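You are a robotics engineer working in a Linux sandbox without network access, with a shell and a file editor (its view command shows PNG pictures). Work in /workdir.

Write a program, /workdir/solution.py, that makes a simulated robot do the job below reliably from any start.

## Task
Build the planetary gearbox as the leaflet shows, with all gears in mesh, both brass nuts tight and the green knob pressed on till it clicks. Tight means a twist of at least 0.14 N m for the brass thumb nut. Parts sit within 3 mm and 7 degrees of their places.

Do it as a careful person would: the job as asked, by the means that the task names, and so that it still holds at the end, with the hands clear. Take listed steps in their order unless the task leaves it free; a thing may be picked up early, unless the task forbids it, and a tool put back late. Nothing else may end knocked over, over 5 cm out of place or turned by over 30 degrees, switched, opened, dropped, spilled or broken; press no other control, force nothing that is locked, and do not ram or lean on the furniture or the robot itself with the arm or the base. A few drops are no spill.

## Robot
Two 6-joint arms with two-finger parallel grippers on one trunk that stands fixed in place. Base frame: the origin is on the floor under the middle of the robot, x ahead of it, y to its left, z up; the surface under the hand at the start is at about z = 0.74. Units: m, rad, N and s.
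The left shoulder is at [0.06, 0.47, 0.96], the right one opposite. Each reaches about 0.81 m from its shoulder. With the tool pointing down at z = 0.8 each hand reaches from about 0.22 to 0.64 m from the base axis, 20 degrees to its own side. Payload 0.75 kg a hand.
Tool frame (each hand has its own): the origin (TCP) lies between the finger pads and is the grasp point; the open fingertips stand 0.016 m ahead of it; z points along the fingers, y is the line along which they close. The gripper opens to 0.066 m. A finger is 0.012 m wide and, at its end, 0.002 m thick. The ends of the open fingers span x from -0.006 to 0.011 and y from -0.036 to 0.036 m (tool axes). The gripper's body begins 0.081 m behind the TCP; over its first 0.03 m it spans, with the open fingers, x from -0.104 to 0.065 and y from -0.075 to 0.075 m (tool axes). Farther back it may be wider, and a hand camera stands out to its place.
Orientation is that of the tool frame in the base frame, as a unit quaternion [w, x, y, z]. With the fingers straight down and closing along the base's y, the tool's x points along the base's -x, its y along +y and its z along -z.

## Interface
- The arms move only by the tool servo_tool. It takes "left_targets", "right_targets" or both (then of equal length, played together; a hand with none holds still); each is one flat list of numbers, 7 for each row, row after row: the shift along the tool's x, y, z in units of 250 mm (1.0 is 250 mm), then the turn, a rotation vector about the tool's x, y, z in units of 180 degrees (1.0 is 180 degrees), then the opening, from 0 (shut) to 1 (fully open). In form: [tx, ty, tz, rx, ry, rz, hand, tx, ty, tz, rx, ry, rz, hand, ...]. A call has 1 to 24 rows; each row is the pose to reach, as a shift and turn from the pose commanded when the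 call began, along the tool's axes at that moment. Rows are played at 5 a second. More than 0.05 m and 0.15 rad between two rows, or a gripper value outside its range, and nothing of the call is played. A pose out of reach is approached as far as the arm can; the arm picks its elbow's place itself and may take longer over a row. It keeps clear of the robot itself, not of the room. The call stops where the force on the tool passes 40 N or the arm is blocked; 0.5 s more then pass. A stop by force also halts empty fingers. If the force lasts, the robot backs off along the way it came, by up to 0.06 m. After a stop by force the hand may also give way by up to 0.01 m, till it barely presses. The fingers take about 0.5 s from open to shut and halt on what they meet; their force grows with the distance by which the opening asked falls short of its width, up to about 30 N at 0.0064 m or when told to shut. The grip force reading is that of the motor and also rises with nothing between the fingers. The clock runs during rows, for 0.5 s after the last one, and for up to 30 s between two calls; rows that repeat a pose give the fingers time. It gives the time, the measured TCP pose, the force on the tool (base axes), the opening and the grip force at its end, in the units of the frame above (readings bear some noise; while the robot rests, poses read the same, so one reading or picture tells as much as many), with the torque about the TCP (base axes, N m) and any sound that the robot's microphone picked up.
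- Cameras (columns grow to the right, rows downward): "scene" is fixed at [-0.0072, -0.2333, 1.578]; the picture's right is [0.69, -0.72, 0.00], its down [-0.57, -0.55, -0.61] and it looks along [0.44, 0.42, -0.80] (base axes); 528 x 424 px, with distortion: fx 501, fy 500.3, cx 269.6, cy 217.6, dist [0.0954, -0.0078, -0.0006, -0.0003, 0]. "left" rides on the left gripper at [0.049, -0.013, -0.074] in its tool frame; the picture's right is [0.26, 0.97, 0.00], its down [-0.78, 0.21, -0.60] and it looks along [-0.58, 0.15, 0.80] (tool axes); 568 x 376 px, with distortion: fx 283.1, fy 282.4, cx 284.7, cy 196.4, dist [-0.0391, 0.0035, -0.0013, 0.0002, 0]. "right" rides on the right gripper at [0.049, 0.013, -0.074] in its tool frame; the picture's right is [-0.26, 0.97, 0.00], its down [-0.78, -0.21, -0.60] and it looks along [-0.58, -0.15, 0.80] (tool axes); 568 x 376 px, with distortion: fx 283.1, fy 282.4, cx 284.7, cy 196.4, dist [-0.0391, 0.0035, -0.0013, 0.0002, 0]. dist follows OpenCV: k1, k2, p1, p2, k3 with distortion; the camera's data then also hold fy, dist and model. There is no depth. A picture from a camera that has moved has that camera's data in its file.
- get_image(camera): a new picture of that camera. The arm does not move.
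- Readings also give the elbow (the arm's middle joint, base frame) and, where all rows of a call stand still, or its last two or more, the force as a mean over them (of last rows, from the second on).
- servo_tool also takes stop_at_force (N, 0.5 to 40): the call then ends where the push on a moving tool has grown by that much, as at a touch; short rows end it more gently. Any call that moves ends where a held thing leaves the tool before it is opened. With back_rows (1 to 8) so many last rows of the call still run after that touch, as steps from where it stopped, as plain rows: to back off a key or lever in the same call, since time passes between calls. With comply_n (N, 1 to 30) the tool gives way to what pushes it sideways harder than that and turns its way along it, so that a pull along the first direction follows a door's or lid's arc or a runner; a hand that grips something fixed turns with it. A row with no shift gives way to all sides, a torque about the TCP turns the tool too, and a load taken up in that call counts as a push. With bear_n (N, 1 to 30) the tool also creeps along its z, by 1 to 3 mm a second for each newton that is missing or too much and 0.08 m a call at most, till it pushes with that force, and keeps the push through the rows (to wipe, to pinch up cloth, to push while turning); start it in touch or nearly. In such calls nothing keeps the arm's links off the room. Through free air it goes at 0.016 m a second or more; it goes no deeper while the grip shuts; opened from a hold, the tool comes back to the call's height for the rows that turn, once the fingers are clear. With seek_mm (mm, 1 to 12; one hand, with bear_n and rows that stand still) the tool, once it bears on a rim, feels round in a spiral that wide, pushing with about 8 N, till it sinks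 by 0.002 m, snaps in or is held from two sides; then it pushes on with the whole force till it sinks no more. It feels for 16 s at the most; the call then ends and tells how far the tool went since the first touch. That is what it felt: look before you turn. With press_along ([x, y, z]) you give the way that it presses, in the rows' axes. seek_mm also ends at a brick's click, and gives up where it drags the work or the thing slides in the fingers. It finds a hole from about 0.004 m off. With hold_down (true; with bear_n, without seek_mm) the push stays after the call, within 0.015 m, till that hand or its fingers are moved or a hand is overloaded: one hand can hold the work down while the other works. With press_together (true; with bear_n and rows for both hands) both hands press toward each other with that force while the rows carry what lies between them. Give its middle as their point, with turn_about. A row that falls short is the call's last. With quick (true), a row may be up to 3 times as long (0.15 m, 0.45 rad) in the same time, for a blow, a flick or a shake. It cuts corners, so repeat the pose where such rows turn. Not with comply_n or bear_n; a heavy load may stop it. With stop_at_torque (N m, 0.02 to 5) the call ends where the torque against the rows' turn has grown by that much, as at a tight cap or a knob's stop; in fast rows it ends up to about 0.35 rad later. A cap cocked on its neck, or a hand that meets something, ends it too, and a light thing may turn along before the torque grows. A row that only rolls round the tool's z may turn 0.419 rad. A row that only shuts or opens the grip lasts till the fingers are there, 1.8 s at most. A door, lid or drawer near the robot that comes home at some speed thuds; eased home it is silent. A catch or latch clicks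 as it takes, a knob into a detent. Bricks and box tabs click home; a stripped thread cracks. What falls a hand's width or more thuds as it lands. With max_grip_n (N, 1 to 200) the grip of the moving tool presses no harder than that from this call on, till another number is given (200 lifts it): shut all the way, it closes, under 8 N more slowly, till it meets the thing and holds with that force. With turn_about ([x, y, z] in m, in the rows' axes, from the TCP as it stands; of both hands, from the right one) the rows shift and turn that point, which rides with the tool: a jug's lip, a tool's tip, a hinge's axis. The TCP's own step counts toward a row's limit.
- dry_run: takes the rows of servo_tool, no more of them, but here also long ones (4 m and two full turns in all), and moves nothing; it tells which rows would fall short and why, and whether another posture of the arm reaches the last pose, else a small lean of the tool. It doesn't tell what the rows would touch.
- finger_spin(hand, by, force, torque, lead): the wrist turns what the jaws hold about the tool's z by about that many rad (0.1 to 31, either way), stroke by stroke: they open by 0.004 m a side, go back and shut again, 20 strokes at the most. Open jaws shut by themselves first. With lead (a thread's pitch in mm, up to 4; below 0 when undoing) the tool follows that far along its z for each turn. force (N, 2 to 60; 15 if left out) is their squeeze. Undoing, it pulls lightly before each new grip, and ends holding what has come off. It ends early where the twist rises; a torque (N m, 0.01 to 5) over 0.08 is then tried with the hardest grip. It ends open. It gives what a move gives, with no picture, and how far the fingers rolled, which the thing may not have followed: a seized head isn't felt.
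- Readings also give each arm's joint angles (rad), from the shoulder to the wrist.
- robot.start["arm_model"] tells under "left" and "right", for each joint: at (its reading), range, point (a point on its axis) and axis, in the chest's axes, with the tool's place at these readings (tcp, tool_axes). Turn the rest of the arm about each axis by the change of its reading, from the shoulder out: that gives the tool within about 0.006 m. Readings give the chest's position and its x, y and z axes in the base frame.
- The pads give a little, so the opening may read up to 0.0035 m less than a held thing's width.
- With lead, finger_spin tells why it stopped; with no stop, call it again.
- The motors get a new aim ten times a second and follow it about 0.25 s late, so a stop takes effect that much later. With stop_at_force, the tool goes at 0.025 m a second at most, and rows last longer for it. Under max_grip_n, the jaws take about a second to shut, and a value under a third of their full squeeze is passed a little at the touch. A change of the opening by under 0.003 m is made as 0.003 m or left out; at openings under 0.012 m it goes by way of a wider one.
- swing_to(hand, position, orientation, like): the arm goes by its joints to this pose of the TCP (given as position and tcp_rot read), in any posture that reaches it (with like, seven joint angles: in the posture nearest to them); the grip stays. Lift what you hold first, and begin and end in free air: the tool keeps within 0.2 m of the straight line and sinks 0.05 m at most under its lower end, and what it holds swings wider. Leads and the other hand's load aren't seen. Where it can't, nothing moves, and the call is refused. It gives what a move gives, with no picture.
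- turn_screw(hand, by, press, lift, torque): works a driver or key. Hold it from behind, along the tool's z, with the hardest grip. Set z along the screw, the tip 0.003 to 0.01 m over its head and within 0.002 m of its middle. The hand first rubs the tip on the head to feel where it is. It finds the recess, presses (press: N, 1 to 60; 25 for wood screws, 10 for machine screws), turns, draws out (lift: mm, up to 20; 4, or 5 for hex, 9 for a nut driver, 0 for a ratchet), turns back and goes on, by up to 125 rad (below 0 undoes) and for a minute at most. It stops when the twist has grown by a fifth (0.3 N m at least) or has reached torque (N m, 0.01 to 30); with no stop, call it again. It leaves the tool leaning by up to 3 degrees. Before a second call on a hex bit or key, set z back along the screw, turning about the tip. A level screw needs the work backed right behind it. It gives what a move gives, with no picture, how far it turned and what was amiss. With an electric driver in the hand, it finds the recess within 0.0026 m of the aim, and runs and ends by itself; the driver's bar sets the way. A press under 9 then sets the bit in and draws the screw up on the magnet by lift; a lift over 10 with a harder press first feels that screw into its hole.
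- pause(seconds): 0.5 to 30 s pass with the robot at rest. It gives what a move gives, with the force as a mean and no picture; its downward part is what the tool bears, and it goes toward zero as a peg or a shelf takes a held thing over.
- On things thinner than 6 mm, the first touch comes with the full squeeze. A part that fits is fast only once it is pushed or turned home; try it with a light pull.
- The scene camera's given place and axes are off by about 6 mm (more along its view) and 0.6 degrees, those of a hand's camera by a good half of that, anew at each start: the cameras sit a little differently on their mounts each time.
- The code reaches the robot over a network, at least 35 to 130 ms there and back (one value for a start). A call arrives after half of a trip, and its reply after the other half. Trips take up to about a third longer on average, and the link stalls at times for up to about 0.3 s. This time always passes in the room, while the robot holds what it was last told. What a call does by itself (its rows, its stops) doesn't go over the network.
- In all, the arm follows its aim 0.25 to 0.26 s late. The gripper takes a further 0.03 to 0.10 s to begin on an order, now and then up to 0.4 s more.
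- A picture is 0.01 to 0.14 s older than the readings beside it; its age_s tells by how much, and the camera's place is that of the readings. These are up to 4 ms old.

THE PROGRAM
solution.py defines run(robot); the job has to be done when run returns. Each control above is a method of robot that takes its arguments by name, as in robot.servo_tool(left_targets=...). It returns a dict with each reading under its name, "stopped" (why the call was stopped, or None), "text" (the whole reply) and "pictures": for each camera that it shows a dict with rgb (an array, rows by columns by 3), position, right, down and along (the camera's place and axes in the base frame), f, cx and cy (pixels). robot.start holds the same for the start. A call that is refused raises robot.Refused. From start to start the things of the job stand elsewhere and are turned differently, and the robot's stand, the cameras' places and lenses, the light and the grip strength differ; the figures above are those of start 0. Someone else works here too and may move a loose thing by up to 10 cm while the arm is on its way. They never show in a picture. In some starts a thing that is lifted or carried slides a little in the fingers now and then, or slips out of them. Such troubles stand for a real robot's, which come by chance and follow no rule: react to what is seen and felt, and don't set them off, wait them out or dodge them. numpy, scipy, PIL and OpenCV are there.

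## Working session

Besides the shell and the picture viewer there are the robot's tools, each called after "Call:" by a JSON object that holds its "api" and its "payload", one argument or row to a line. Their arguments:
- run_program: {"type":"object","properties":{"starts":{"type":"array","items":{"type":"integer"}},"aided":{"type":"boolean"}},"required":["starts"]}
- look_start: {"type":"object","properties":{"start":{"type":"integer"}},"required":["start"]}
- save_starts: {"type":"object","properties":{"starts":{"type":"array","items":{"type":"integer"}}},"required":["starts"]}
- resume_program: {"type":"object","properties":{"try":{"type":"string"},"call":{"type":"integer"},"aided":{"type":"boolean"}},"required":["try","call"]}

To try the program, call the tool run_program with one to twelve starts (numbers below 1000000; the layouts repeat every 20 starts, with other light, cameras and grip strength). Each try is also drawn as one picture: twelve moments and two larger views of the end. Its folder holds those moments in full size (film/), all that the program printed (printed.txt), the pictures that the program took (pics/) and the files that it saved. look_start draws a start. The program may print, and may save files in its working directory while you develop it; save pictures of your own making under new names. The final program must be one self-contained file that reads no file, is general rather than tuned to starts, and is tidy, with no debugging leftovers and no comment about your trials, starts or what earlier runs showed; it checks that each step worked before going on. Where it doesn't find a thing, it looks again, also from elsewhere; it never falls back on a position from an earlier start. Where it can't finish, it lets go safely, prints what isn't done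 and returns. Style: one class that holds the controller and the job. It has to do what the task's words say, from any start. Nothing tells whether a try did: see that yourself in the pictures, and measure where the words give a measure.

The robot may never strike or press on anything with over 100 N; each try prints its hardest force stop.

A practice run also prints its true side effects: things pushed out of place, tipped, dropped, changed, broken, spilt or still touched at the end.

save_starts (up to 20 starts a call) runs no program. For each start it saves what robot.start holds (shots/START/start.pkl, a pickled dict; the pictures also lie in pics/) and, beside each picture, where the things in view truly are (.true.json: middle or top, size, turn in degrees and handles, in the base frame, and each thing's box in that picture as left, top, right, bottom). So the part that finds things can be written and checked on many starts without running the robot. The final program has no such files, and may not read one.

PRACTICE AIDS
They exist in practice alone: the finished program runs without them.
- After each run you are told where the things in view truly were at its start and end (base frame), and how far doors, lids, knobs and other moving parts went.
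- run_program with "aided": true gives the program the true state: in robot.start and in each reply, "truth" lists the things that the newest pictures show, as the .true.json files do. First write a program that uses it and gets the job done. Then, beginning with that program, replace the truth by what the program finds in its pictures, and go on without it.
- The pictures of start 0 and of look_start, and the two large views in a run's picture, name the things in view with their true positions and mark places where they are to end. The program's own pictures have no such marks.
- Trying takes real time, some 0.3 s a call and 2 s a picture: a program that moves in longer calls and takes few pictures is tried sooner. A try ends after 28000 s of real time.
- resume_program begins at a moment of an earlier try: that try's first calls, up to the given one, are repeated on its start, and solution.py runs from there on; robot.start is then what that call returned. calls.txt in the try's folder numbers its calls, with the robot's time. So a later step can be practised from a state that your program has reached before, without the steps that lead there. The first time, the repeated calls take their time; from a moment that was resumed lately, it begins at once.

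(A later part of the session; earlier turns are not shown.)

```bash
cd /workdir; ls; ls src dev; wc -l src/*.py; ls runs | tail -20
```

```text
dev
pics
runs
shots
solution.py
src
start0
summ.py
summ.txt
v
dev:
an1.py
an2.py
ba.py
ba1.pkl
base0.py
base1.py
build.py
cams.pkl
core.py
crops.py
data.py
e_all.py
e_fine.py
e_nut.py
e_nut2.py
e_one.py
e_rep.py
e_seek.py
e_survey.py
e_touch.py
e_two.py
exp1.py
fing.pkl
fing.py
fing2.py
geo0.py
hooks.py
lg.sh
mkviews.py
mounts.pkl
par.pkl
parts.py
plot.py
poses.pkl
replay.py
see.py
show.py
snap.py
st.sh
sub.py
survey.pkl
t1.py
t10.py
t11.py
t12.py
t13.py
t14.py
t15.py
t16.py
t17.py
t18.py
t19.py
t2.py
t20.py
t21.py
t22.py
t23.py
t24.py
t25.py
t3.py
t4.py
t5.py
t6.py
t7.py
t8.py
t9.py
views.pkl
views2.pkl

src:
a_math.py
b_shape.py
c_kit.py
d_see.py
e_hand.py
e_kin.py
e_land.py
e_search.py
e_take.py
f_core.py
g_move.py
h_look.py
i_find.py
i_plan.py
j_hold.py
j_nuts.py
k_job.py
    80 src/a_math.py
   115 src/b_shape.py
    69 src/c_kit.py
   274 src/d_see.py
    96 src/e_hand.py
    78 src/e_kin.py
    37 src/e_land.py
   179 src/e_search.py
    81 src/e_take.py
   176 src/f_core.py
   133 src/g_move.py
   133 src/h_look.py
   115 src/i_find.py
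    86 src/i_plan.py
   178 src/j_hold.py
   102 src/j_nuts.py
   170 src/k_job.py
  2102 total
023_start105
024_start100
024_start105
025_start100
025_start105
026_start100
027_start100
028_start100
029_start105
030_start105
031_start105
032_start105
033_start101
033_start102
033_start103
033_start104
033_start106
033_start107
033_start108
033_start109
```

```bash
cd /workdir; wc -c src/*.py; cat src/f_core.py src/g_move.py
```

```text
  1900 src/a_math.py
  5614 src/b_shape.py
  3846 src/c_kit.py
 13409 src/d_see.py
  4620 src/e_hand.py
  3362 src/e_kin.py
  1392 src/e_land.py
  9935 src/e_search.py
  4185 src/e_take.py
  8858 src/f_core.py
  7701 src/g_move.py
  7414 src/h_look.py
  6042 src/i_find.py
  5340 src/i_plan.py
  9502 src/j_hold.py
  5549 src/j_nuts.py
  7746 src/k_job.py
106415 total
# ---------------------------------------------------------------- the controller and the job

KIT = ("bearing", "carrier", "axle", "axle", "axle", "planet", "planet", "planet",
       "ring", "sun", "cover", "nut", "nut", "knob")
ARM_DOUBT = np.r_[10, 10, 6, 0.015, 0.008, 0.008, 0.04, 0.04, 0.04, [0.6] * 3, [0.006] * 3, np.zeros(6)]
PLAY_DOUBT = np.array([0.45, 0.45, 0.45, 0.002, 0.002, 0.002])


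class GearboxBuilder:
    """Finds the parts of the kit and puts them together, checking each step by sight.

    One Kalman filter holds the errors of both arms (the shoulder's place, the joints' zeros,
    the hand's seat, the play of the moment) and of each part's pose, in the hand or on the table.
    """

    def __init__(self, robot):
        self.robot = robot
        self.board = Record(kind="board", shape=make_shape(board_layers(), 0.5, 1.5), pose=np.eye(4))
        self.ground = bare_ground(self.board.shape)
        self.shapes = {kind: make_shape(layers) for kind, layers in
                       dict(part_layers(), housing=housing_layers()).items()}
        for shape in self.shapes.values():
            shape.cloud = surface_points(shape)
            shape.sparse = thinned(shape.cloud, 3)
        self.shapes["streak"].cloud = self.shapes["axle"].cloud
        self.grips = {kind: make_grips(kind, self.shapes[kind]) for kind in SITES}
        self.arms = [Record(name=name, side=side, origin=np.array([60, side * 470, 960]), slot=21 * k,
                            shoulder=np.eye(4), zeros=np.zeros(6), seat=np.eye(4), play=np.zeros(6),
                            q=None, aim=None, bias=np.zeros((2, 6)), order=WIDE, drag=4.3, held=None, parked=False)
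                     for k, (name, side) in enumerate((("left", 1), ("right", -1)))]
        self.housing, *self.parts = (
            Record(kind=kind, shape=self.shapes[kind], slot=42 + 6 * k, pose=None, arm=None, grip=None,
                   parent=None, done=False, left=THREAD, last=None, score=0.0) for k, kind in enumerate(("housing",) + KIT))
        self.spread = np.diag(np.r_[ARM_DOUBT, ARM_DOUBT, np.zeros(6 * len(KIT) + 6)] ** 2)
        self.put(self.housing, np.eye(4), (1, 1, 0.05, 0.001, 0.001, 0.015))
        self.clicked, self.phantoms = False, []
        self.note(robot.start)

    # ------------------------------------------------------------ what is known

    def listen(self, reply):
        self.clicked |= any(word in str(reply.get("heard")) for word in ("snap", "click"))
        #~ if reply.get("heard"): say("HEARD", reply["heard"])
        return reply

    def note(self, reply):
        """Takes in the readings of a reply."""
        self.listen(reply)
        for arm in self.arms:
            w, x, y, z = reply[arm.name + "_tcp_rot"]
            place = 1000 * np.array(reply[arm.name + "_position"]) - arm.origin
            tool = pose(Rotation.from_quat([x, y, z, w]).as_matrix(), place)
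            moved = np.full(6, 1e3) if arm.q is None else gap(forward(arm.q), tool)
            kept = 0.93 * np.exp(-np.linalg.norm(moved[:3]) / 120 - np.linalg.norm(moved[3:]) / 0.5)
            play = slice(arm.slot + 15, arm.slot + 21)
            self.spread[play] *= kept
            self.spread[:, play] *= kept
            self.spread[play, play] += np.diag(PLAY_DOUBT ** 2) * (1 - kept * kept)
            arm.q, arm.play = backward(tool), kept * arm.play
            arm.opening, arm.posture = 1000 * reply[arm.name + "_width"], reply[arm.name + "_joint angles"]
            arm.twist = reply[arm.name + "_wrist_torque"][2]
            arm.force = (reply.get(arm.name + "_mean force") or reply[arm.name + "_contact_force"])[2]
            if arm.held:
                arm.held.pose = self.hand(arm) @ arm.held.grip
        return reply

    def hand(self, arm, q=None):
        """The true pose of a hand at its present joint readings, or at these."""
        return arm.shoulder @ forward((arm.q if q is None else q) + arm.zeros) @ TIP @ arm.seat @ step(arm.play)

    def joints(self, arm, hand):
        """The joint readings that put a hand at these poses."""
        return backward(inv(arm.shoulder) @ hand @ inv(TIP @ arm.seat @ step(arm.play))) - arm.zeros

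    def hand_slopes(self, arm):
        slopes = np.zeros((6, len(self.spread)))
        slopes[:, arm.slot:arm.slot + 21] = np.c_[np.r_[self.hand(arm)[:3, :3].T, np.zeros((3, 3))],
                                                  jacobian(arm.q + arm.zeros), np.eye(6), np.eye(6)]
        return slopes

    def own_slopes(self, part):
        return np.eye(6, len(self.spread), part.slot)

    def part_slopes(self, part):
        slopes = self.own_slopes(part)
        return slopes + adjoint(part.grip) @ self.hand_slopes(part.arm) if part.arm else slopes

    def doubt(self, slopes):
        return np.sqrt(np.abs(np.diag(slopes @ self.spread @ slopes.T)))

    def absorb(self, slopes, pull, info):
        """Updates the filter with a pull on the quantities that the slopes stand for."""
        gain = self.spread @ slopes.T
        change = gain @ pull
        self.spread -= gain @ np.linalg.solve(np.eye(len(pull)) + info @ slopes @ gain, info) @ gain.T
        self.spread = (self.spread + self.spread.T) / 2
        for arm in self.arms:
            own = change[arm.slot:arm.slot + 21]
            arm.shoulder = shift(*own[:3]) @ arm.shoulder
            arm.zeros, arm.seat, arm.play = arm.zeros + own[3:9], arm.seat @ step(own[9:15]), arm.play + own[15:]
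        for part in self.known():
            own = step(change[part.slot:part.slot + 6])
            if part.arm:
                part.grip = part.grip @ own
            part.pose = self.hand(part.arm) @ part.grip if part.arm else part.pose @ own

    def learn(self, slopes, off, sigma):
        """Updates the filter with a direct measurement."""
        info = np.diag(np.broadcast_to(sigma, len(off)).astype(float) ** -2)
        self.absorb(slopes, np.linalg.solve(np.eye(len(off)) + info @ slopes @ self.spread @ slopes.T,
                                            info @ off), info)

    def loosen(self, part, sigma, frame=None):
        """Adds doubt about the pose of a part and all that it bears, along its axes or a frame's."""
        into = np.zeros((len(self.spread), 6))
        for other in self.parts + [self.housing]:
            bearer = other
            while bearer and bearer is not part:
                bearer = bearer.parent
            if bearer:
                into[other.slot:other.slot + 6] = adjoint(inv(part.pose if frame is None else frame) @ other.pose)
        self.spread += into * np.square(sigma) @ into.T

    def put(self, part, where, sigma):
        """Gives a part a new pose and forgets its old one."""
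        own = slice(part.slot, part.slot + 6)
        self.spread[own], self.spread[:, own], part.pose = 0, 0, where
        part.shape = shape_at(self.shapes, part.kind, where)
        self.loosen(part, sigma)

    def attach(self, arm, part, width):
        """Lets a part ride with the hand that has just shut on it."""
        part.grip, part.width = inv(self.hand(arm)) @ part.pose, width
        self.rebase(part, -adjoint(part.grip) @ self.hand_slopes(arm))
        part.arm, arm.held = arm, part

    def detach(self, arm):
        part = arm.held
        self.rebase(part, adjoint(part.grip) @ self.hand_slopes(arm))
        part.arm = arm.held = None
        return part

    def forget(self, part):
        part.last, part.pose, part.parent = carry(part.pose, part.shape.middle), None, None

    def reframe(self, part, likeness):
        """Moves a part's frame to one in which it looks the same."""
        self.rebase(part, (adjoint(likeness) - np.eye(6)) @ self.own_slopes(part))
        part.pose = part.pose @ likeness
        if part.arm:
            part.grip = part.grip @ likeness

    def rebase(self, part, slopes):
        change = np.eye(len(self.spread))
        change[part.slot:part.slot + 6] += slopes
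        self.spread = change @ self.spread @ change.T

    def pin(self, part, where, sigma, parent=None):
        """Takes a part to be at a pose, within sigma along its axes; a parent carries that pose."""
        slopes = self.part_slopes(part)
        if parent:
            slopes = slopes - adjoint(inv(parent.pose) @ part.pose) @ self.part_slopes(parent)
        self.learn(slopes, gap(part.pose, where), sigma)

    def known(self):
        return [part for part in [self.housing] + self.parts if part.pose is not None]

    def terrain(self, without=None):
        """The heights of all that lies on the table."""
        height = self.ground.copy()
        for part in self.known():
            if not part.arm and part is not without:
                points = carry(part.pose, part.shape.cloud)
                np.maximum.at(height.reshape(-1), ground_cell(points), points[:, 2])
        return height

    # ------------------------------------------------------------ moving

    def send(self, arm, aims, orders, **options):
        """Plays joint aims and openings as rows of the servo tool; tells why it stopped, if it did."""
        rows, last = [], forward(arm.aim)
        for aim, order in zip(aims, orders):
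            rows += [(tool, order) for tool in straight(last, forward(aim), 47, 0.128)]
            last = rows[-1][0]
        while rows:
            chunk, rows, origin = rows[:24], rows[24:], forward(arm.aim)
            flat = np.ravel([np.r_[gap(origin, tool) / np.repeat([250, np.pi], 3), order / WIDE]
                             for tool, order in chunk])
            reply = self.note(self.robot.servo_tool(**{arm.name + "_targets": flat.tolist()}, **options))
            arm.aim, arm.order, arm.parked = backward(chunk[-1][0]), chunk[-1][1], False
            #~ if reply["stopped"] or "reach" in reply["text"]: say("STOP", arm.name, reply["stopped"], [l[:150] for l in reply["text"].split("\n") if "reach" in l])
            if reply["stopped"]:
                arm.aim = arm.q.copy()
                if "force" in reply["stopped"]:  # the robot has given way by an unknown amount
                    self.swing(arm, forward(arm.q + (slack(arm.q) + arm.bias).mean(0)))
            if arm.held and arm.opening < 0.5 * arm.held.width:
                part = self.detach(arm)
                self.forget(part)
                raise RuntimeError(f"the {part.kind} slipped out of the fingers")
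            if reply["stopped"]:
                return reply["stopped"]
        return None

    def finish(self, arm, aims, q, opening=None, **options):
        """Plays joint aims, then rocks the last one within the shoulder's slack at the angles q.

        The robot takes over the wrist's aim only after a step of some size; the rocking is that step.
        """
        rock = np.sign((slack(q) + arm.bias)[:, 1].mean() - (aims[-1] - q)[1]) * np.array([0, 0.015, 0, 0, 0, 0])
        aims = [*aims, aims[-1] + rock] + [aims[-1]] * 3
        return self.send(arm, aims, [arm.order if opening is None else opening] * len(aims), **options)

    def drive(self, arm, path, opening=None, free=True, **options):
        """Follows a path of joint readings, leading each joint by the slack that its friction takes.

        A move through free air teaches the slack.
        """
        aims, q, lead = [], arm.q, arm.aim - arm.q
        for target in path:
            low, high = slack(target) + arm.bias
            before = lead
            lead = np.clip(np.clip(lead, low, high) + (target - q) * (high - low) / 0.0016, low, high)
            if np.abs(lead - before).max() > 0.02 and np.abs(target - q).max() > 0.006:
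                aims.append(q + lead)
            aims.append(target + lead)
            q = target
        stopped = self.finish(arm, aims, q, opening, **options)
        #~ TRACE.append(("drive", arm.name, free, q, arm.q.copy(), arm.aim.copy(), np.array([lead <= low, lead >= high]), arm.bias.copy()))
        if free and not stopped:
            short = np.clip(q - arm.q, -0.02, 0.02)
            common = 0.5 * np.where(np.abs(short) > 0.008, short, 0)
            arm.bias += 0.35 * short * [lead <= low, lead >= high] + common
            narrow = np.maximum(0.001 - np.diff(slack(q) + arm.bias, axis=0), 0)
            arm.bias += narrow * [[-0.5], [0.5]]
        return stopped

    def glide(self, arm, target, stride=12.0, opening=None, **options):
        """Moves the hand straight to a pose."""
        return self.drive(arm, self.joints(arm, straight(self.hand(arm), target, stride)), opening, **options)

    def hover(self, arm, target, stride=6.0):
        """Comes down to a pose, and rests the aims of the waist and the elbow amid their slack."""
        above = backed(target, 8)
        self.drive(arm, self.joints(arm, np.r_[straight(self.hand(arm), above), [above], straight(above, target, stride)]))
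        arm.drag += 0.5 * np.clip(arm.force - arm.drag, -2, 2)
        arm.fine = np.where(FINE_JOINTS, arm.aim, arm.q + (slack(arm.q) + arm.bias).mean(0))

    def pressure(self, arm):
        """How hard the hand presses down: the force beyond the joints' drag on a free way down."""
        return arm.force - arm.drag

    def nudge(self, arm, move, spin=0.0, point=np.zeros(3)):
        """After hover, moves a point of the hand a little, by the wrist and the sinking shoulder alone."""
        hand = self.hand(arm)
        slopes = adjoint(pose(hand[:3, :3].T, point)) @ jacobian(arm.q + arm.zeros)
        slopes = slopes[[0, 1, 5, 2]][:, FINE_JOINTS]
        aside, free = np.r_[move[:2], spin], self.pressure(arm) < 2
        sink = max(0.0, np.linalg.solve(slopes, np.r_[aside, move[2]])[0] if free else move[2] / slopes[3, 0])
        change = np.r_[0, sink, 0, np.linalg.solve(slopes[:3, 1:], aside - slopes[:3, 0] * sink * free)]
        start, arm.fine, count = arm.fine, arm.fine + change, int(abs(move[2]) / 2.6) + 1
        return self.finish(arm, [start + change * (k + 1) / count for k in range(count)], arm.q + change)

    def travel(self, arm, target, opening=None, margin=14.0):
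        """Takes the hand to a pose, rising over all that is in the way."""
        for other in self.arms:
            if other is not arm and not other.parked:
                self.park(other)
        start, end = arm.q, self.joints(arm, target)
        fine = np.linspace(start, end, 200)
        hands = self.hand(arm, fine)
        way = np.r_[0, np.cumsum(np.maximum(
            np.linalg.norm(np.diff(hands[:, :3, 3], axis=0), axis=1) / 42,
            np.linalg.norm(np.diff(hands[:, :3, :3], axis=0), axis=(1, 2)) / 0.165))]
        points = [skin[::3] if k == 0 else skin for o in {arm.opening, opening or arm.opening}
                  for k, skin in enumerate(hand_skin(o))]
        if arm.held:
            points.append(carry(arm.held.grip, arm.held.shape.sparse))
        need = margin - clearance(hands, np.vstack(points), fenced(self.terrain(), 10))
        rise = max(0.0, need.max())
        across = lifted(hands[np.searchsorted(way, np.linspace(0, way[-1], int(way[-1]) + 2)).clip(0, 199)], rise)
        up = self.joints(arm, straight(hands[0], across[0], 20)) if rise > 2 else []
        down = self.joints(arm, straight(across[-1], target, 20)) if rise > 2 else []
        across = self.joints(arm, across)
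        if len(up) and need[0] > 0 and opening is not None and abs(opening - arm.order) > 1:
            stopped = self.drive(arm, up)
            return stopped or self.drive(arm, [*across, across[-1], *down], opening)
        return self.drive(arm, [*up, *across, across[-1], *down], opening)

    def parking(self, arm):
        return shift(230, 10 * arm.side, 70) @ DOWN

    def park(self, arm):
        """Takes an arm out of the way, to its own side."""
        for other in self.arms:
            other.parked, other.was_parked = True, other.parked
        self.travel(arm, arm.shoulder @ self.parking(arm) @ TIP, None if arm.held else WIDE)
        for other in self.arms:
            other.parked = other is arm or other.was_parked

    def swing(self, arm, tool):
        """Goes by the joints to a pose from the shoulder, which also makes the aim known."""
        x, y, z, w = Rotation.from_matrix(tool[:3, :3]).as_quat()
        self.note(self.robot.swing_to(hand=arm.name, position=((tool[:3, 3] + arm.origin) / 1000).tolist(),
                                      orientation=[w, x, y, z], like=arm.posture))
        arm.aim = backward(tool)

    def set_opening(self, arm, opening, rows=3, **options):
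        return self.send(arm, [arm.aim] * rows, [opening] * rows, **options)
```

```bash
cd /workdir; cat src/j_hold.py src/k_job.py src/e_take.py
```

```text
    # ------------------------------------------------------------ taking and placing

    def sees(self, arm, part, least=0.3):
        score, count = self.look(arm).scores.get(id(part), (0, 0))
        #~ say("  sees", part.kind, score, count, err(self, part))
        return score > least

    def track(self, arm):
        """Follows the held part by sight; where it has slid too far for that, fits it anew."""
        part, view = arm.held, self.look(arm)
        score, count = view.scores.get(id(part), (0, 0))
        #~ say("  sees", part.kind, score, count, err(self, part))
        if score < 0.65 * part.score and part.kind != "axle":
            pinch, others = self.hand(arm) @ shift(z=-3), [body for body in self.scene() if body is not part]
            guesses = [lifted(pinch, -drop) @ turn(y=angle * DEG) @ inv(pinch) @ part.pose
                       for drop in (0, -3, 4) for angle in (0, -9, 9, -20, 20, -35, 35)]
            fits = [trial(part.kind, self.shapes, where, [view], others, (2, 2, 2, 0.08, 0.08, 0.08), (8, 4, 2.5))
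                    for where in guesses]
            best, where = max(fits, key=lambda found: found[0])
            #~ say("  regain", score, part.score, best, fits[0][0], gap(part.pose, where) * [1, 1, 1, 57, 57, 57])
            if best > max(1.25 * score, 0.65 * part.score):
                self.put(part, where, (1, 1, 1, 0.04, 0.04, 0.04))
                part.grip, score = inv(self.hand(arm)) @ where, best
        part.score += 0.2 * (score - part.score)

    def jostle(self, amount=1.0):
        """Allows for the play of the housing in its brackets and of the parts that turn in it."""
        self.loosen(self.housing, amount * np.array([0.25, 0.25, 0, 0, 0, 0.003]))
        for part in self.parts:
            if part.parent and part.kind in ("carrier", "planet", "sun"):
                self.loosen(part, amount * np.array([0.05, 0.05, 0, 0, 0, 0.02 if part.kind == "carrier" else 0.05]))

    def may_slide(self, arm, amount=1.0):
        """Allows for a held part to slide up or down in the fingers and to swivel between them."""
        hand = self.hand(arm)
        if arm.held.kind == "axle":  # it mirrors its surroundings, so sight alone cannot tell how it leans
            amount *= 0.1
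        self.loosen(arm.held, (0, 0, 0.25 * amount, 0, 0, 0), shift(*hand[:3, 3]))
        self.loosen(arm.held, amount * np.array([0.05, 0.04, 0.03, 0.003, 0.015, 0.003]), hand @ shift(z=-2))

    def shut(self, arm, **options):
        return self.set_opening(arm, 0, 2, **options)

    def reach_down(self, arm, target, low=1.2):
        """Brings the open hand down to the pose that target() gives, or till it touches."""
        for _ in range(4):
            self.hover(arm, backed(target(), 7), 4)
            for _ in range(10):
                way, goal = backing(target()), target()
                height = self.hand(arm)[2, 3] - goal[2, 3]
                sink = np.clip(0.8 * height - 0.2, 0, 3.0)
                off = goal[:3, 3] + way * (height - sink) / way[2] - self.hand(arm)[:3, 3]
                #~ say("   reach", off[:2], height, self.pressure(arm))
                if self.pressure(arm) > 3 or height < 0.8 and np.hypot(*off[:2]) < 1.3:
                    break
                self.nudge(arm, np.r_[0.7 * off[:2], -sink])
            if height > -low:
                break
        return height

    def grasp(self, part, leg):
        """Shuts the fingers on a part with the planned grip."""
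        arm = leg.arm
        self.travel(arm, backed(part.pose @ leg.hand, 32), min(WIDE, leg.width + PICK_PLAY + 1))
        self.loosen(part, (0.5, 0.5, 0.02, 0, 0, 0.02))
        there = self.sees(arm, part, 0.22)
        if there:
            self.glide(arm, backed(part.pose @ leg.hand, 16))
        if not there or not self.sees(arm, part, 0.22):
            raise RuntimeError(f"the {part.kind} is not where it was")
        self.reach_down(arm, lambda: part.pose @ leg.hand)
        self.sees(arm, part)
        #~ say("  at", gap(part.pose @ leg.hand, self.hand(arm)) * [1, 1, 1, 57, 57, 57])
        self.shut(arm)
        #~ say("  shut", arm.opening, leg.width, gap(part.pose @ leg.hand, self.hand(arm)) * [1, 1, 1, 57, 57, 57])
        if not leg.width - 3.8 < arm.opening < leg.width + 1.5:
            if arm.opening < 2:
                self.phantoms.append((part.kind, carry(part.pose, part.shape.middle)))
            self.set_opening(arm, min(WIDE, leg.width + PICK_PLAY))
            raise RuntimeError(f"the fingers did not close on the {part.kind} as planned")
        self.attach(arm, part, leg.width)
        self.loosen(part, (0.15, 1.5, 0.1, 0.03, 0.003, 0.05), self.hand(arm) @ shift(z=-2))
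        self.learn(adjoint(inv(part.grip))[[1, 3]] @ self.own_slopes(part),
                   gap(np.eye(4), inv(leg.hand @ part.grip))[[1, 3]], (0.25, 0.015))

    def pick(self, part, leg):
        part.parent = None
        self.grasp(part, leg)
        self.glide(leg.arm, backed(self.hand(leg.arm), 25), 5)
        self.may_slide(leg.arm, 2)
        part.score *= 0.6
        self.track(leg.arm)
        #~ say("  grip", leg.arm.opening, gap(leg.hand, inv(part.grip)) * [1, 1, 1, 57, 57, 57])

    def release(self, arm):
        """Opens the fingers a little and draws them up and away."""
        self.drive(arm, [arm.q], free=False)
        self.set_opening(arm, min(WIDE, arm.held.width + PLACE_PLAY + 1.5), 2)
        part = self.detach(arm)
        self.glide(arm, backed(self.hand(arm), 30), 5)
        self.loosen(part, (1, 1, 2, 0.05, 0.05, 0.05))

    def bring(self, arm, place, height):
        """Carries the held part to a height above a place."""
        self.travel(arm, lifted(place, height) @ inv(arm.held.grip))
        self.may_slide(arm, 3)
        self.track(arm)

    def set_down(self, arm, place):
        part = arm.held
        self.bring(arm, place, 20)
        self.reach_down(arm, lambda: place @ inv(part.grip))
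        self.release(arm)

    def put_aside(self, arm):
        """Sets the held part down on a clear spot of the board."""
        leg = self.plan(arm.held, lifted(self.free_places(arm.held), 1), regrip=False)
        if not leg:
            raise RuntimeError(f"there is no room to put the {arm.held.kind} down")
        self.reframe(arm.held, inv(leg.likeness))
        self.set_down(arm, leg.place)

    def fetch(self, part):
        """Gets a part into a hand, in a grip that suits its seat; returns that seat."""
        for _ in range(5):
            if not part.arm:
                leg = self.plan(part, lifted(self.seats(part), DROPS[part.kind]))
                if not leg:
                    raise RuntimeError(f"no hand can take the {part.kind}")
                #~ say("==", part.kind, leg.arm.name, lean(part.pose @ leg.hand), leg.cost, leg.final, leg.hand[:3, 3])
                self.pick(part, leg)
            leg = self.plan(part, lifted(self.seats(part), DROPS[part.kind]))
            if not leg:
                raise RuntimeError(f"the {part.kind} cannot be put down")
            #~ say("  place", leg.cost, leg.final, leg.place[:3, 3], lean(leg.place @ leg.likeness @ inv(part.grip)))
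            self.reframe(part, inv(leg.likeness))
            if leg.final:
                return lifted(leg.place, -DROPS[part.kind])
            self.set_down(part.arm, leg.place)
            self.find(part)
        raise RuntimeError(f"found no good grip on the {part.kind}")

    def insert(self, arm, seat):
        """Lowers the held part into its seat, steering by sight and sliding it about on the rim."""
        part = arm.held
        entry = ENTRIES[part.kind]
        self.bring(arm, seat, entry + 16)
        for attempt in range(5):
            aside = 1.2 * bool(attempt) * np.array([np.cos(2.4 * attempt), np.sin(2.4 * attempt)])
            self.hover(arm, shift(*aside, entry + 7) @ self.home(part) @ inv(part.grip))
            stuck = 0
            for _ in range(40):
                pressure = self.pressure(arm)
                self.jostle(1 if part.pose[2, 3] - seat[2, 3] < entry + 2 else 0.1)
                self.may_slide(arm, 1 if pressure > 1 else 0.3)
                self.track(arm)
                goal = self.home(part)
                off = goal[:3, 3] - part.pose[:3, 3]
                off, height, spin = off[:2], -off[2], heading(goal @ inv(part.pose))
                stuck = stuck + 1 if pressure > 1.8 else 0
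                #~ say("   in", off, height, spin * 57, "tilt", tilt(inv(goal) @ part.pose) * 57, "F", pressure, stuck)
                if height < 0.6 or stuck >= 3 and height < min(entry - 1.3, DROPS[part.kind] + 0.5):
                    return
                if stuck > (4 if part.kind in ("axle", "sun") else 11):
                    break
                if height < entry - 2.4:
                    move = 0.6 * beyond(off, 1.2)
                elif stuck > 4:
                    move = 0.9 * (off + 0.45 * np.sqrt(stuck - 4) * np.array([np.cos(1.9 * stuck), np.sin(1.9 * stuck)]))
                else:
                    move = 0.9 * beyond(off + aside, 0.7) if stuck else 0.65 * (off + aside)
                wait = entry + 0.8 < height < entry + 3.5 and np.hypot(*(off + aside)) > 1.0
                sink = 0 if wait or pressure > 3.5 else 1.2 if stuck else 2.5
                self.nudge(arm, np.r_[move, -sink], 0.6 * spin, part.grip[:3, 3])
            if height < entry - 4:
                return
        raise RuntimeError(f"the {part.kind} does not go in")

    # ------------------------------------------------------------ the job

    def of_kind(self, kind):
        return [part for part in self.parts if part.kind == kind]

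    def next_part(self):
        return next((part for part in self.parts if not part.done), None)

    def bearer(self, part):
        kind = {"axle": "carrier", "planet": "carrier", "knob": "sun"}.get(part.kind)
        return self.of_kind(kind)[0] if kind else self.housing

    def bearing_of(self, part):
        """The direction in which a part lies from the middle of the housing, and its turn there."""
        local = inv(self.housing.pose) @ part.pose
        return np.arctan2(local[1, 3], local[0, 3]), heading(local)

    def seats(self, part):
        """The poses that a part may take in the gearbox, with its teeth set to mesh."""
        kind, base = part.kind, self.bearer(part).pose
        if kind == "carrier":
            seats = shift(z=7) @ about(2, np.arange(0, 120, 10) * DEG)
        elif kind == "axle":
            seats = about(2, THIRDS) @ shift(ORBIT, 0, 9)
        elif kind == "planet":
            phase = 15 * DEG - 3 * heading(inv(self.housing.pose) @ base)
            seats = about(2, THIRDS) @ shift(ORBIT, 0, 17) @ turn(z=phase)
        elif kind == "sun":
            phases = [2 * way - spin + 15 * DEG for way, spin in map(self.bearing_of, self.of_kind("planet"))]
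            seats = [shift(z=17) @ turn(z=np.angle(np.exp(12j * np.array(phases)).sum()) / 12)]
        elif kind == "nut":
            seats = [shift(0, side * STUD, 47) for side in SIDES]
        else:
            seats = [shift(z={"bearing": 6, "ring": 24, "cover": 38, "knob": 35.5}[kind])]
        taken = [other.pose[:2, 3] for other in self.of_kind(kind) if other.parent and other is not part]
        return np.array([seat for seat in base @ np.array(seats)
                         if all(np.hypot(*(seat[:2, 3] - place)) > 15 for place in taken)])

    def home(self, part):
        """The seat nearest to a part, facing as nearly like the part as it may."""
        seat = min(self.seats(part), key=lambda seat: np.hypot(*(seat[:2, 3] - part.pose[:2, 3])))
        spin = heading(inv(seat) @ part.pose)
        return seat @ turn(z=spin - (wrap(spin, KEYED[part.kind]) if part.kind in KEYED else 0))

    def seated(self, part):
        """Tells if a part is seen to sit in its seat; if so, the filter takes it to sit just there.

        A nut or the knob counts as seated while it still stands proud on its stud or shaft.
        """
        off, proud = gap(self.home(part), part.pose), PROUD.get(part.kind, 0)
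        #~ if np.hypot(*off[:2]) < 20: say("  left", off * [1, 1, 1, 57, 57, 57], err(self, part))
        if (np.hypot(*off[:2]) > 2.2 or not -4 < off[2] < 2.2 + proud or np.hypot(*off[3:5]) > (6 + proud) * DEG
                or part.kind == "planet" and abs(off[5]) > MESH_PLAY):
            return False
        self.pin(part, self.home(part), (0.1, 0.1, 9 if proud else 0.1, 0.005, 0.005, 9), self.bearer(part))
        part.parent = self.bearer(part)
        return True

    def check_teeth(self):
        """Marks the planet as undone whose teeth would stand most in the ring's way, if any do."""
        self.jostle(2)
        self.views_of([carry(self.housing.pose, (0, 0, 38))] * 2, 150)
        misses = [abs(heading(inv(self.home(planet)) @ planet.pose)) for planet in self.of_kind("planet")]
        #~ say("  teeth", 15 * np.array(misses))
        if max(misses) > MESH_PLAY:
            planet = self.of_kind("planet")[np.argmax(misses)]
            planet.parent, planet.done = None, False
            raise RuntimeError("a planet's teeth are in the ring's way")

    def mount(self, part):
        """Takes a part from wherever it is to its place in the gearbox, and makes it fast there."""
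        if part.kind == "ring":
            self.check_teeth()
        self.find(part)
        if not self.seated(part):
            seat = self.fetch(part)
            arm, part.left, self.clicked = part.arm, THREAD, False
            #~ snapshot(self, "held " + part.kind); self.seat_now = seat
            self.insert(arm, seat)
            #~ snapshot(self, "in " + part.kind)
            if part.kind == "knob":
                self.press_on(arm)
            self.release(arm)
            if not (self.sees(arm, part, 0.2) and self.seated(part)):
                raise RuntimeError(f"the {part.kind} is not seen in its place")
        if part.kind == "nut":
            #~ snapshot(self, "on nut")
            self.screw_down(part)
        if part.kind == "knob" and not self.clicked:
            self.press_again(part)
        part.done = True
        #~ snapshot(self, part.kind)

    def press_again(self, knob):
        """Takes a new grip on the knob where it sits, and presses it."""
        leg = self.plan(knob, knob.pose[None], regrip=False)
        if leg:
            self.grasp(knob, leg)
            self.press_on(leg.arm)
            self.release(leg.arm)
        if not self.clicked:
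            raise RuntimeError("the knob has not clicked")

    def clear_hands(self):
        """Lifts the working hand away, and has it put down what it holds."""
        for arm in self.arms:
            if not arm.parked:
                if not arm.held and arm.order < 5:
                    self.set_opening(arm, min(WIDE, arm.opening + 8))
                self.glide(arm, backed(self.hand(arm), 30), 5)
            if arm.held:
                self.may_slide(arm, 3)
                self.track(arm)
                self.put_aside(arm)

    def assemble(self):
        """Mounts the parts in the leaflet's order, trying again after mishaps."""
        mishaps, shaken = [], False
        while self.next_part():
            part = self.next_part()
            try:
                if shaken:
                    self.clear_hands()
                shaken = False
                self.mount(part)
            except (RuntimeError, self.robot.Refused) as trouble:
                #~ say("TROUBLE", trouble); snapshot(self, "trouble")
                mishaps, shaken = mishaps + [part.slot], True
                if mishaps.count(part.slot) > 5 or len(mishaps) > 20:
                    raise
                print(f"Trying again: {trouble}.")

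    def unseen(self):
        """The parts on top of the gearbox that a last look does not show in their places."""
        self.jostle(2)
        views = self.views_of([carry(self.housing.pose, (0, 0, 50))] * 2, 190)
        return [part for part in self.parts if part.kind in ("ring", "cover", "nut", "knob")
                and max(view.scores.get(id(part), (0, 0))[0] for view in views) < 0.2]

    def build(self):
        """Does the whole job, leaves the hands clear and says how it went."""
        try:
            self.take_stock()
            #~ snapshot(self, "found")
            self.assemble()
            for part in self.unseen():
                part.done = False
        except (RuntimeError, self.robot.Refused) as trouble:
            print(f"Giving up: {trouble}.")
        finally:
            self.withdraw()
            undone = [part.kind for part in self.parts if not part.done]
            print(f"Not done: {', '.join(undone)}." if undone else "The gearbox is built.")

    def withdraw(self):
        """Lets go of whatever is held, and parks both arms."""
        for _ in range(3):
            try:
                self.clear_hands()
                for arm in self.arms:
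                    if not arm.parked:
                        self.park(arm)
                return
            except (RuntimeError, self.robot.Refused) as trouble:
                print(f"While withdrawing: {trouble}.")


def run(robot):
    GearboxBuilder(robot).build()


# ---------------------------------------------------------------- grips

# Where each kind can be gripped: the hand's turns about the part's axis (degrees), the point
# between the fingers, the width there, and how far the tips may go beyond that point, at a cost.
DEEP = ((2.5, 0), (0, 0.4))
SITES = {
    "bearing": [([0], (0, 0, 6.5), 26, ((1.5, 0), (0.6, 0.4)))],
    "carrier": [([0], (17, 0, 12), 16, DEEP)],
    "axle": [([0], (0, 0, 17), 10, DEEP), ([0], (0, 0, 14), 10, ((0, 0.6),))],
    "planet": [([0], (0, 0, 8), 34.4, DEEP)],
    "ring": [(range(25, 160, 10), (0, 48.7, 7), 10.8, DEEP)],
    "sun": [([0, 10, 20], (0, 0, 30), 12, DEEP), ([0], (0, 0, 15), 34.4, ((2, 1.2),))],
    "cover": [(range(0, 180, 15), (0, 0, 11), 26.2, ((3.5, 0), (1.5, 0.3), (0.5, 0.8))),
              (range(25, 160, 10), (0, 50.5, 5), 7, ((1, 1.5),))],
    "nut": [([0], (0, 0, 8.5), 20.5, DEEP), ([0], (0, 0, 7), 20.5, ((0, 0.6),))],
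    "knob": [([0], (0, 0, 7.5), 31.2, DEEP)],
}
# The tilts, besides upright, in which a kind can be laid down for a new grip.
LYING = {"axle": [90], "nut": [90], "knob": [90], "sun": [117], "carrier": []}
STEEPEST = np.cos(56 * DEG)


def make_grips(kind, shape):
    """The ways to hold a part: hand poses in the part's frame, with their widths and costs."""
    hands, widths, costs = [], [], []
    leans = np.arange(-180, 180, 5) * DEG
    for angles, point, width, depths in SITES[kind]:
        rolls = about(2, [0, np.pi] if any(point[:2]) else [0])
        turns = (about(2, np.array(angles) * DEG)[:, None, None] @ shift(*point) @ rolls[:, None] @ DOWN
                 @ about(1, leans)).reshape(-1, 4, 4)
        points = np.vstack(hand_skin(width + 2.5))
        for depth, cost in depths:
            poses = turns @ shift(z=depth)
            poses = poses[~filled(shape, points @ poses[:, :3, :3].swapaxes(1, 2) + poses[:, None, :3, 3]).any(1)]
            hands.append(poses)
            widths += [width] * len(poses)
            costs += [cost] * len(poses)
    return Record(hands=np.vstack(hands), widths=np.array(widths), costs=np.array(costs, float))


def likenesses(kind, shape, where=np.eye(4)):
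    """The moves, in its own frame, after which a part at this pose looks the same."""
    level = 0 if PERIODS[kind] else np.arctan2(where[2, 1], where[2, 0])
    spins = about(2, level + np.arange(0, 2 * np.pi - 0.01, PERIODS[kind] or 10 * DEG))
    if kind in TWO_FACED:
        return np.r_[spins, spins @ shift(z=shape.hi[2]) @ turn(y=np.pi)]
    return spins


def resting_turns(kind, shape):
    """The poses in which a part stays put on a level top at the origin."""
    turns = list(about(2, np.arange(0, PERIODS[kind] or 1, 1 if not PERIODS[kind] else 15 * DEG)))
    turns += [turn(z=a * DEG) @ turn(y=t * DEG) @ shift(z=-shape.middle[2])
              for t in LYING.get(kind, []) for a in range(0, 360, 30)]
    return np.array([lifted(t, -carry(t, shape.cloud)[:, 2].min()) for t in turns])


def backing(hand):
    """The way up that keeps a thing between the open fingers."""
    return unit(UP - hand[:3, 1] * hand[2, 1])


def backed(hand, distance):
    return shift(*distance * backing(hand)) @ hand


PICK_PLAY, PLACE_PLAY, REGRIP = 9.0, 3.0, 2.5
# The turn by which the seat of a kind repeats, where its turn matters.
KEYED = {"planet": 30 * DEG, "ring": np.pi, "sun": 30 * DEG, "cover": np.pi}
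MESH_PLAY = 5.5 * DEG  # the chamfers of the ring turn a planet into mesh from this far off
# How far above its place each kind may be let go.
DROPS = {"bearing": 4, "carrier": 1.5, "axle": 1.5, "planet": 2, "ring": 2, "sun": 1, "cover": 3, "nut": 6.3, "knob": 4}
PROUD = {"nut": 6, "knob": 6}  # how high these may stand before they are turned or pressed home
# The height above its place at which each kind first meets what guides it there.
ENTRIES = {"bearing": 5, "carrier": 7, "axle": 8, "planet": 16, "ring": 30, "sun": 14, "cover": 23, "nut": 7.8, "knob": 11}
# Turning a nut: the fingers' opening, the step of a stroke and the thread's pitch.
NUT_GAP, NOTCH, PITCH = 30.0, 6 * DEG, 1.0
THREAD = 7.6  # the advance that a nut is given: its way down the stud and some to spare
SNUG, TIGHT = 0.09, 0.15  # N m
```

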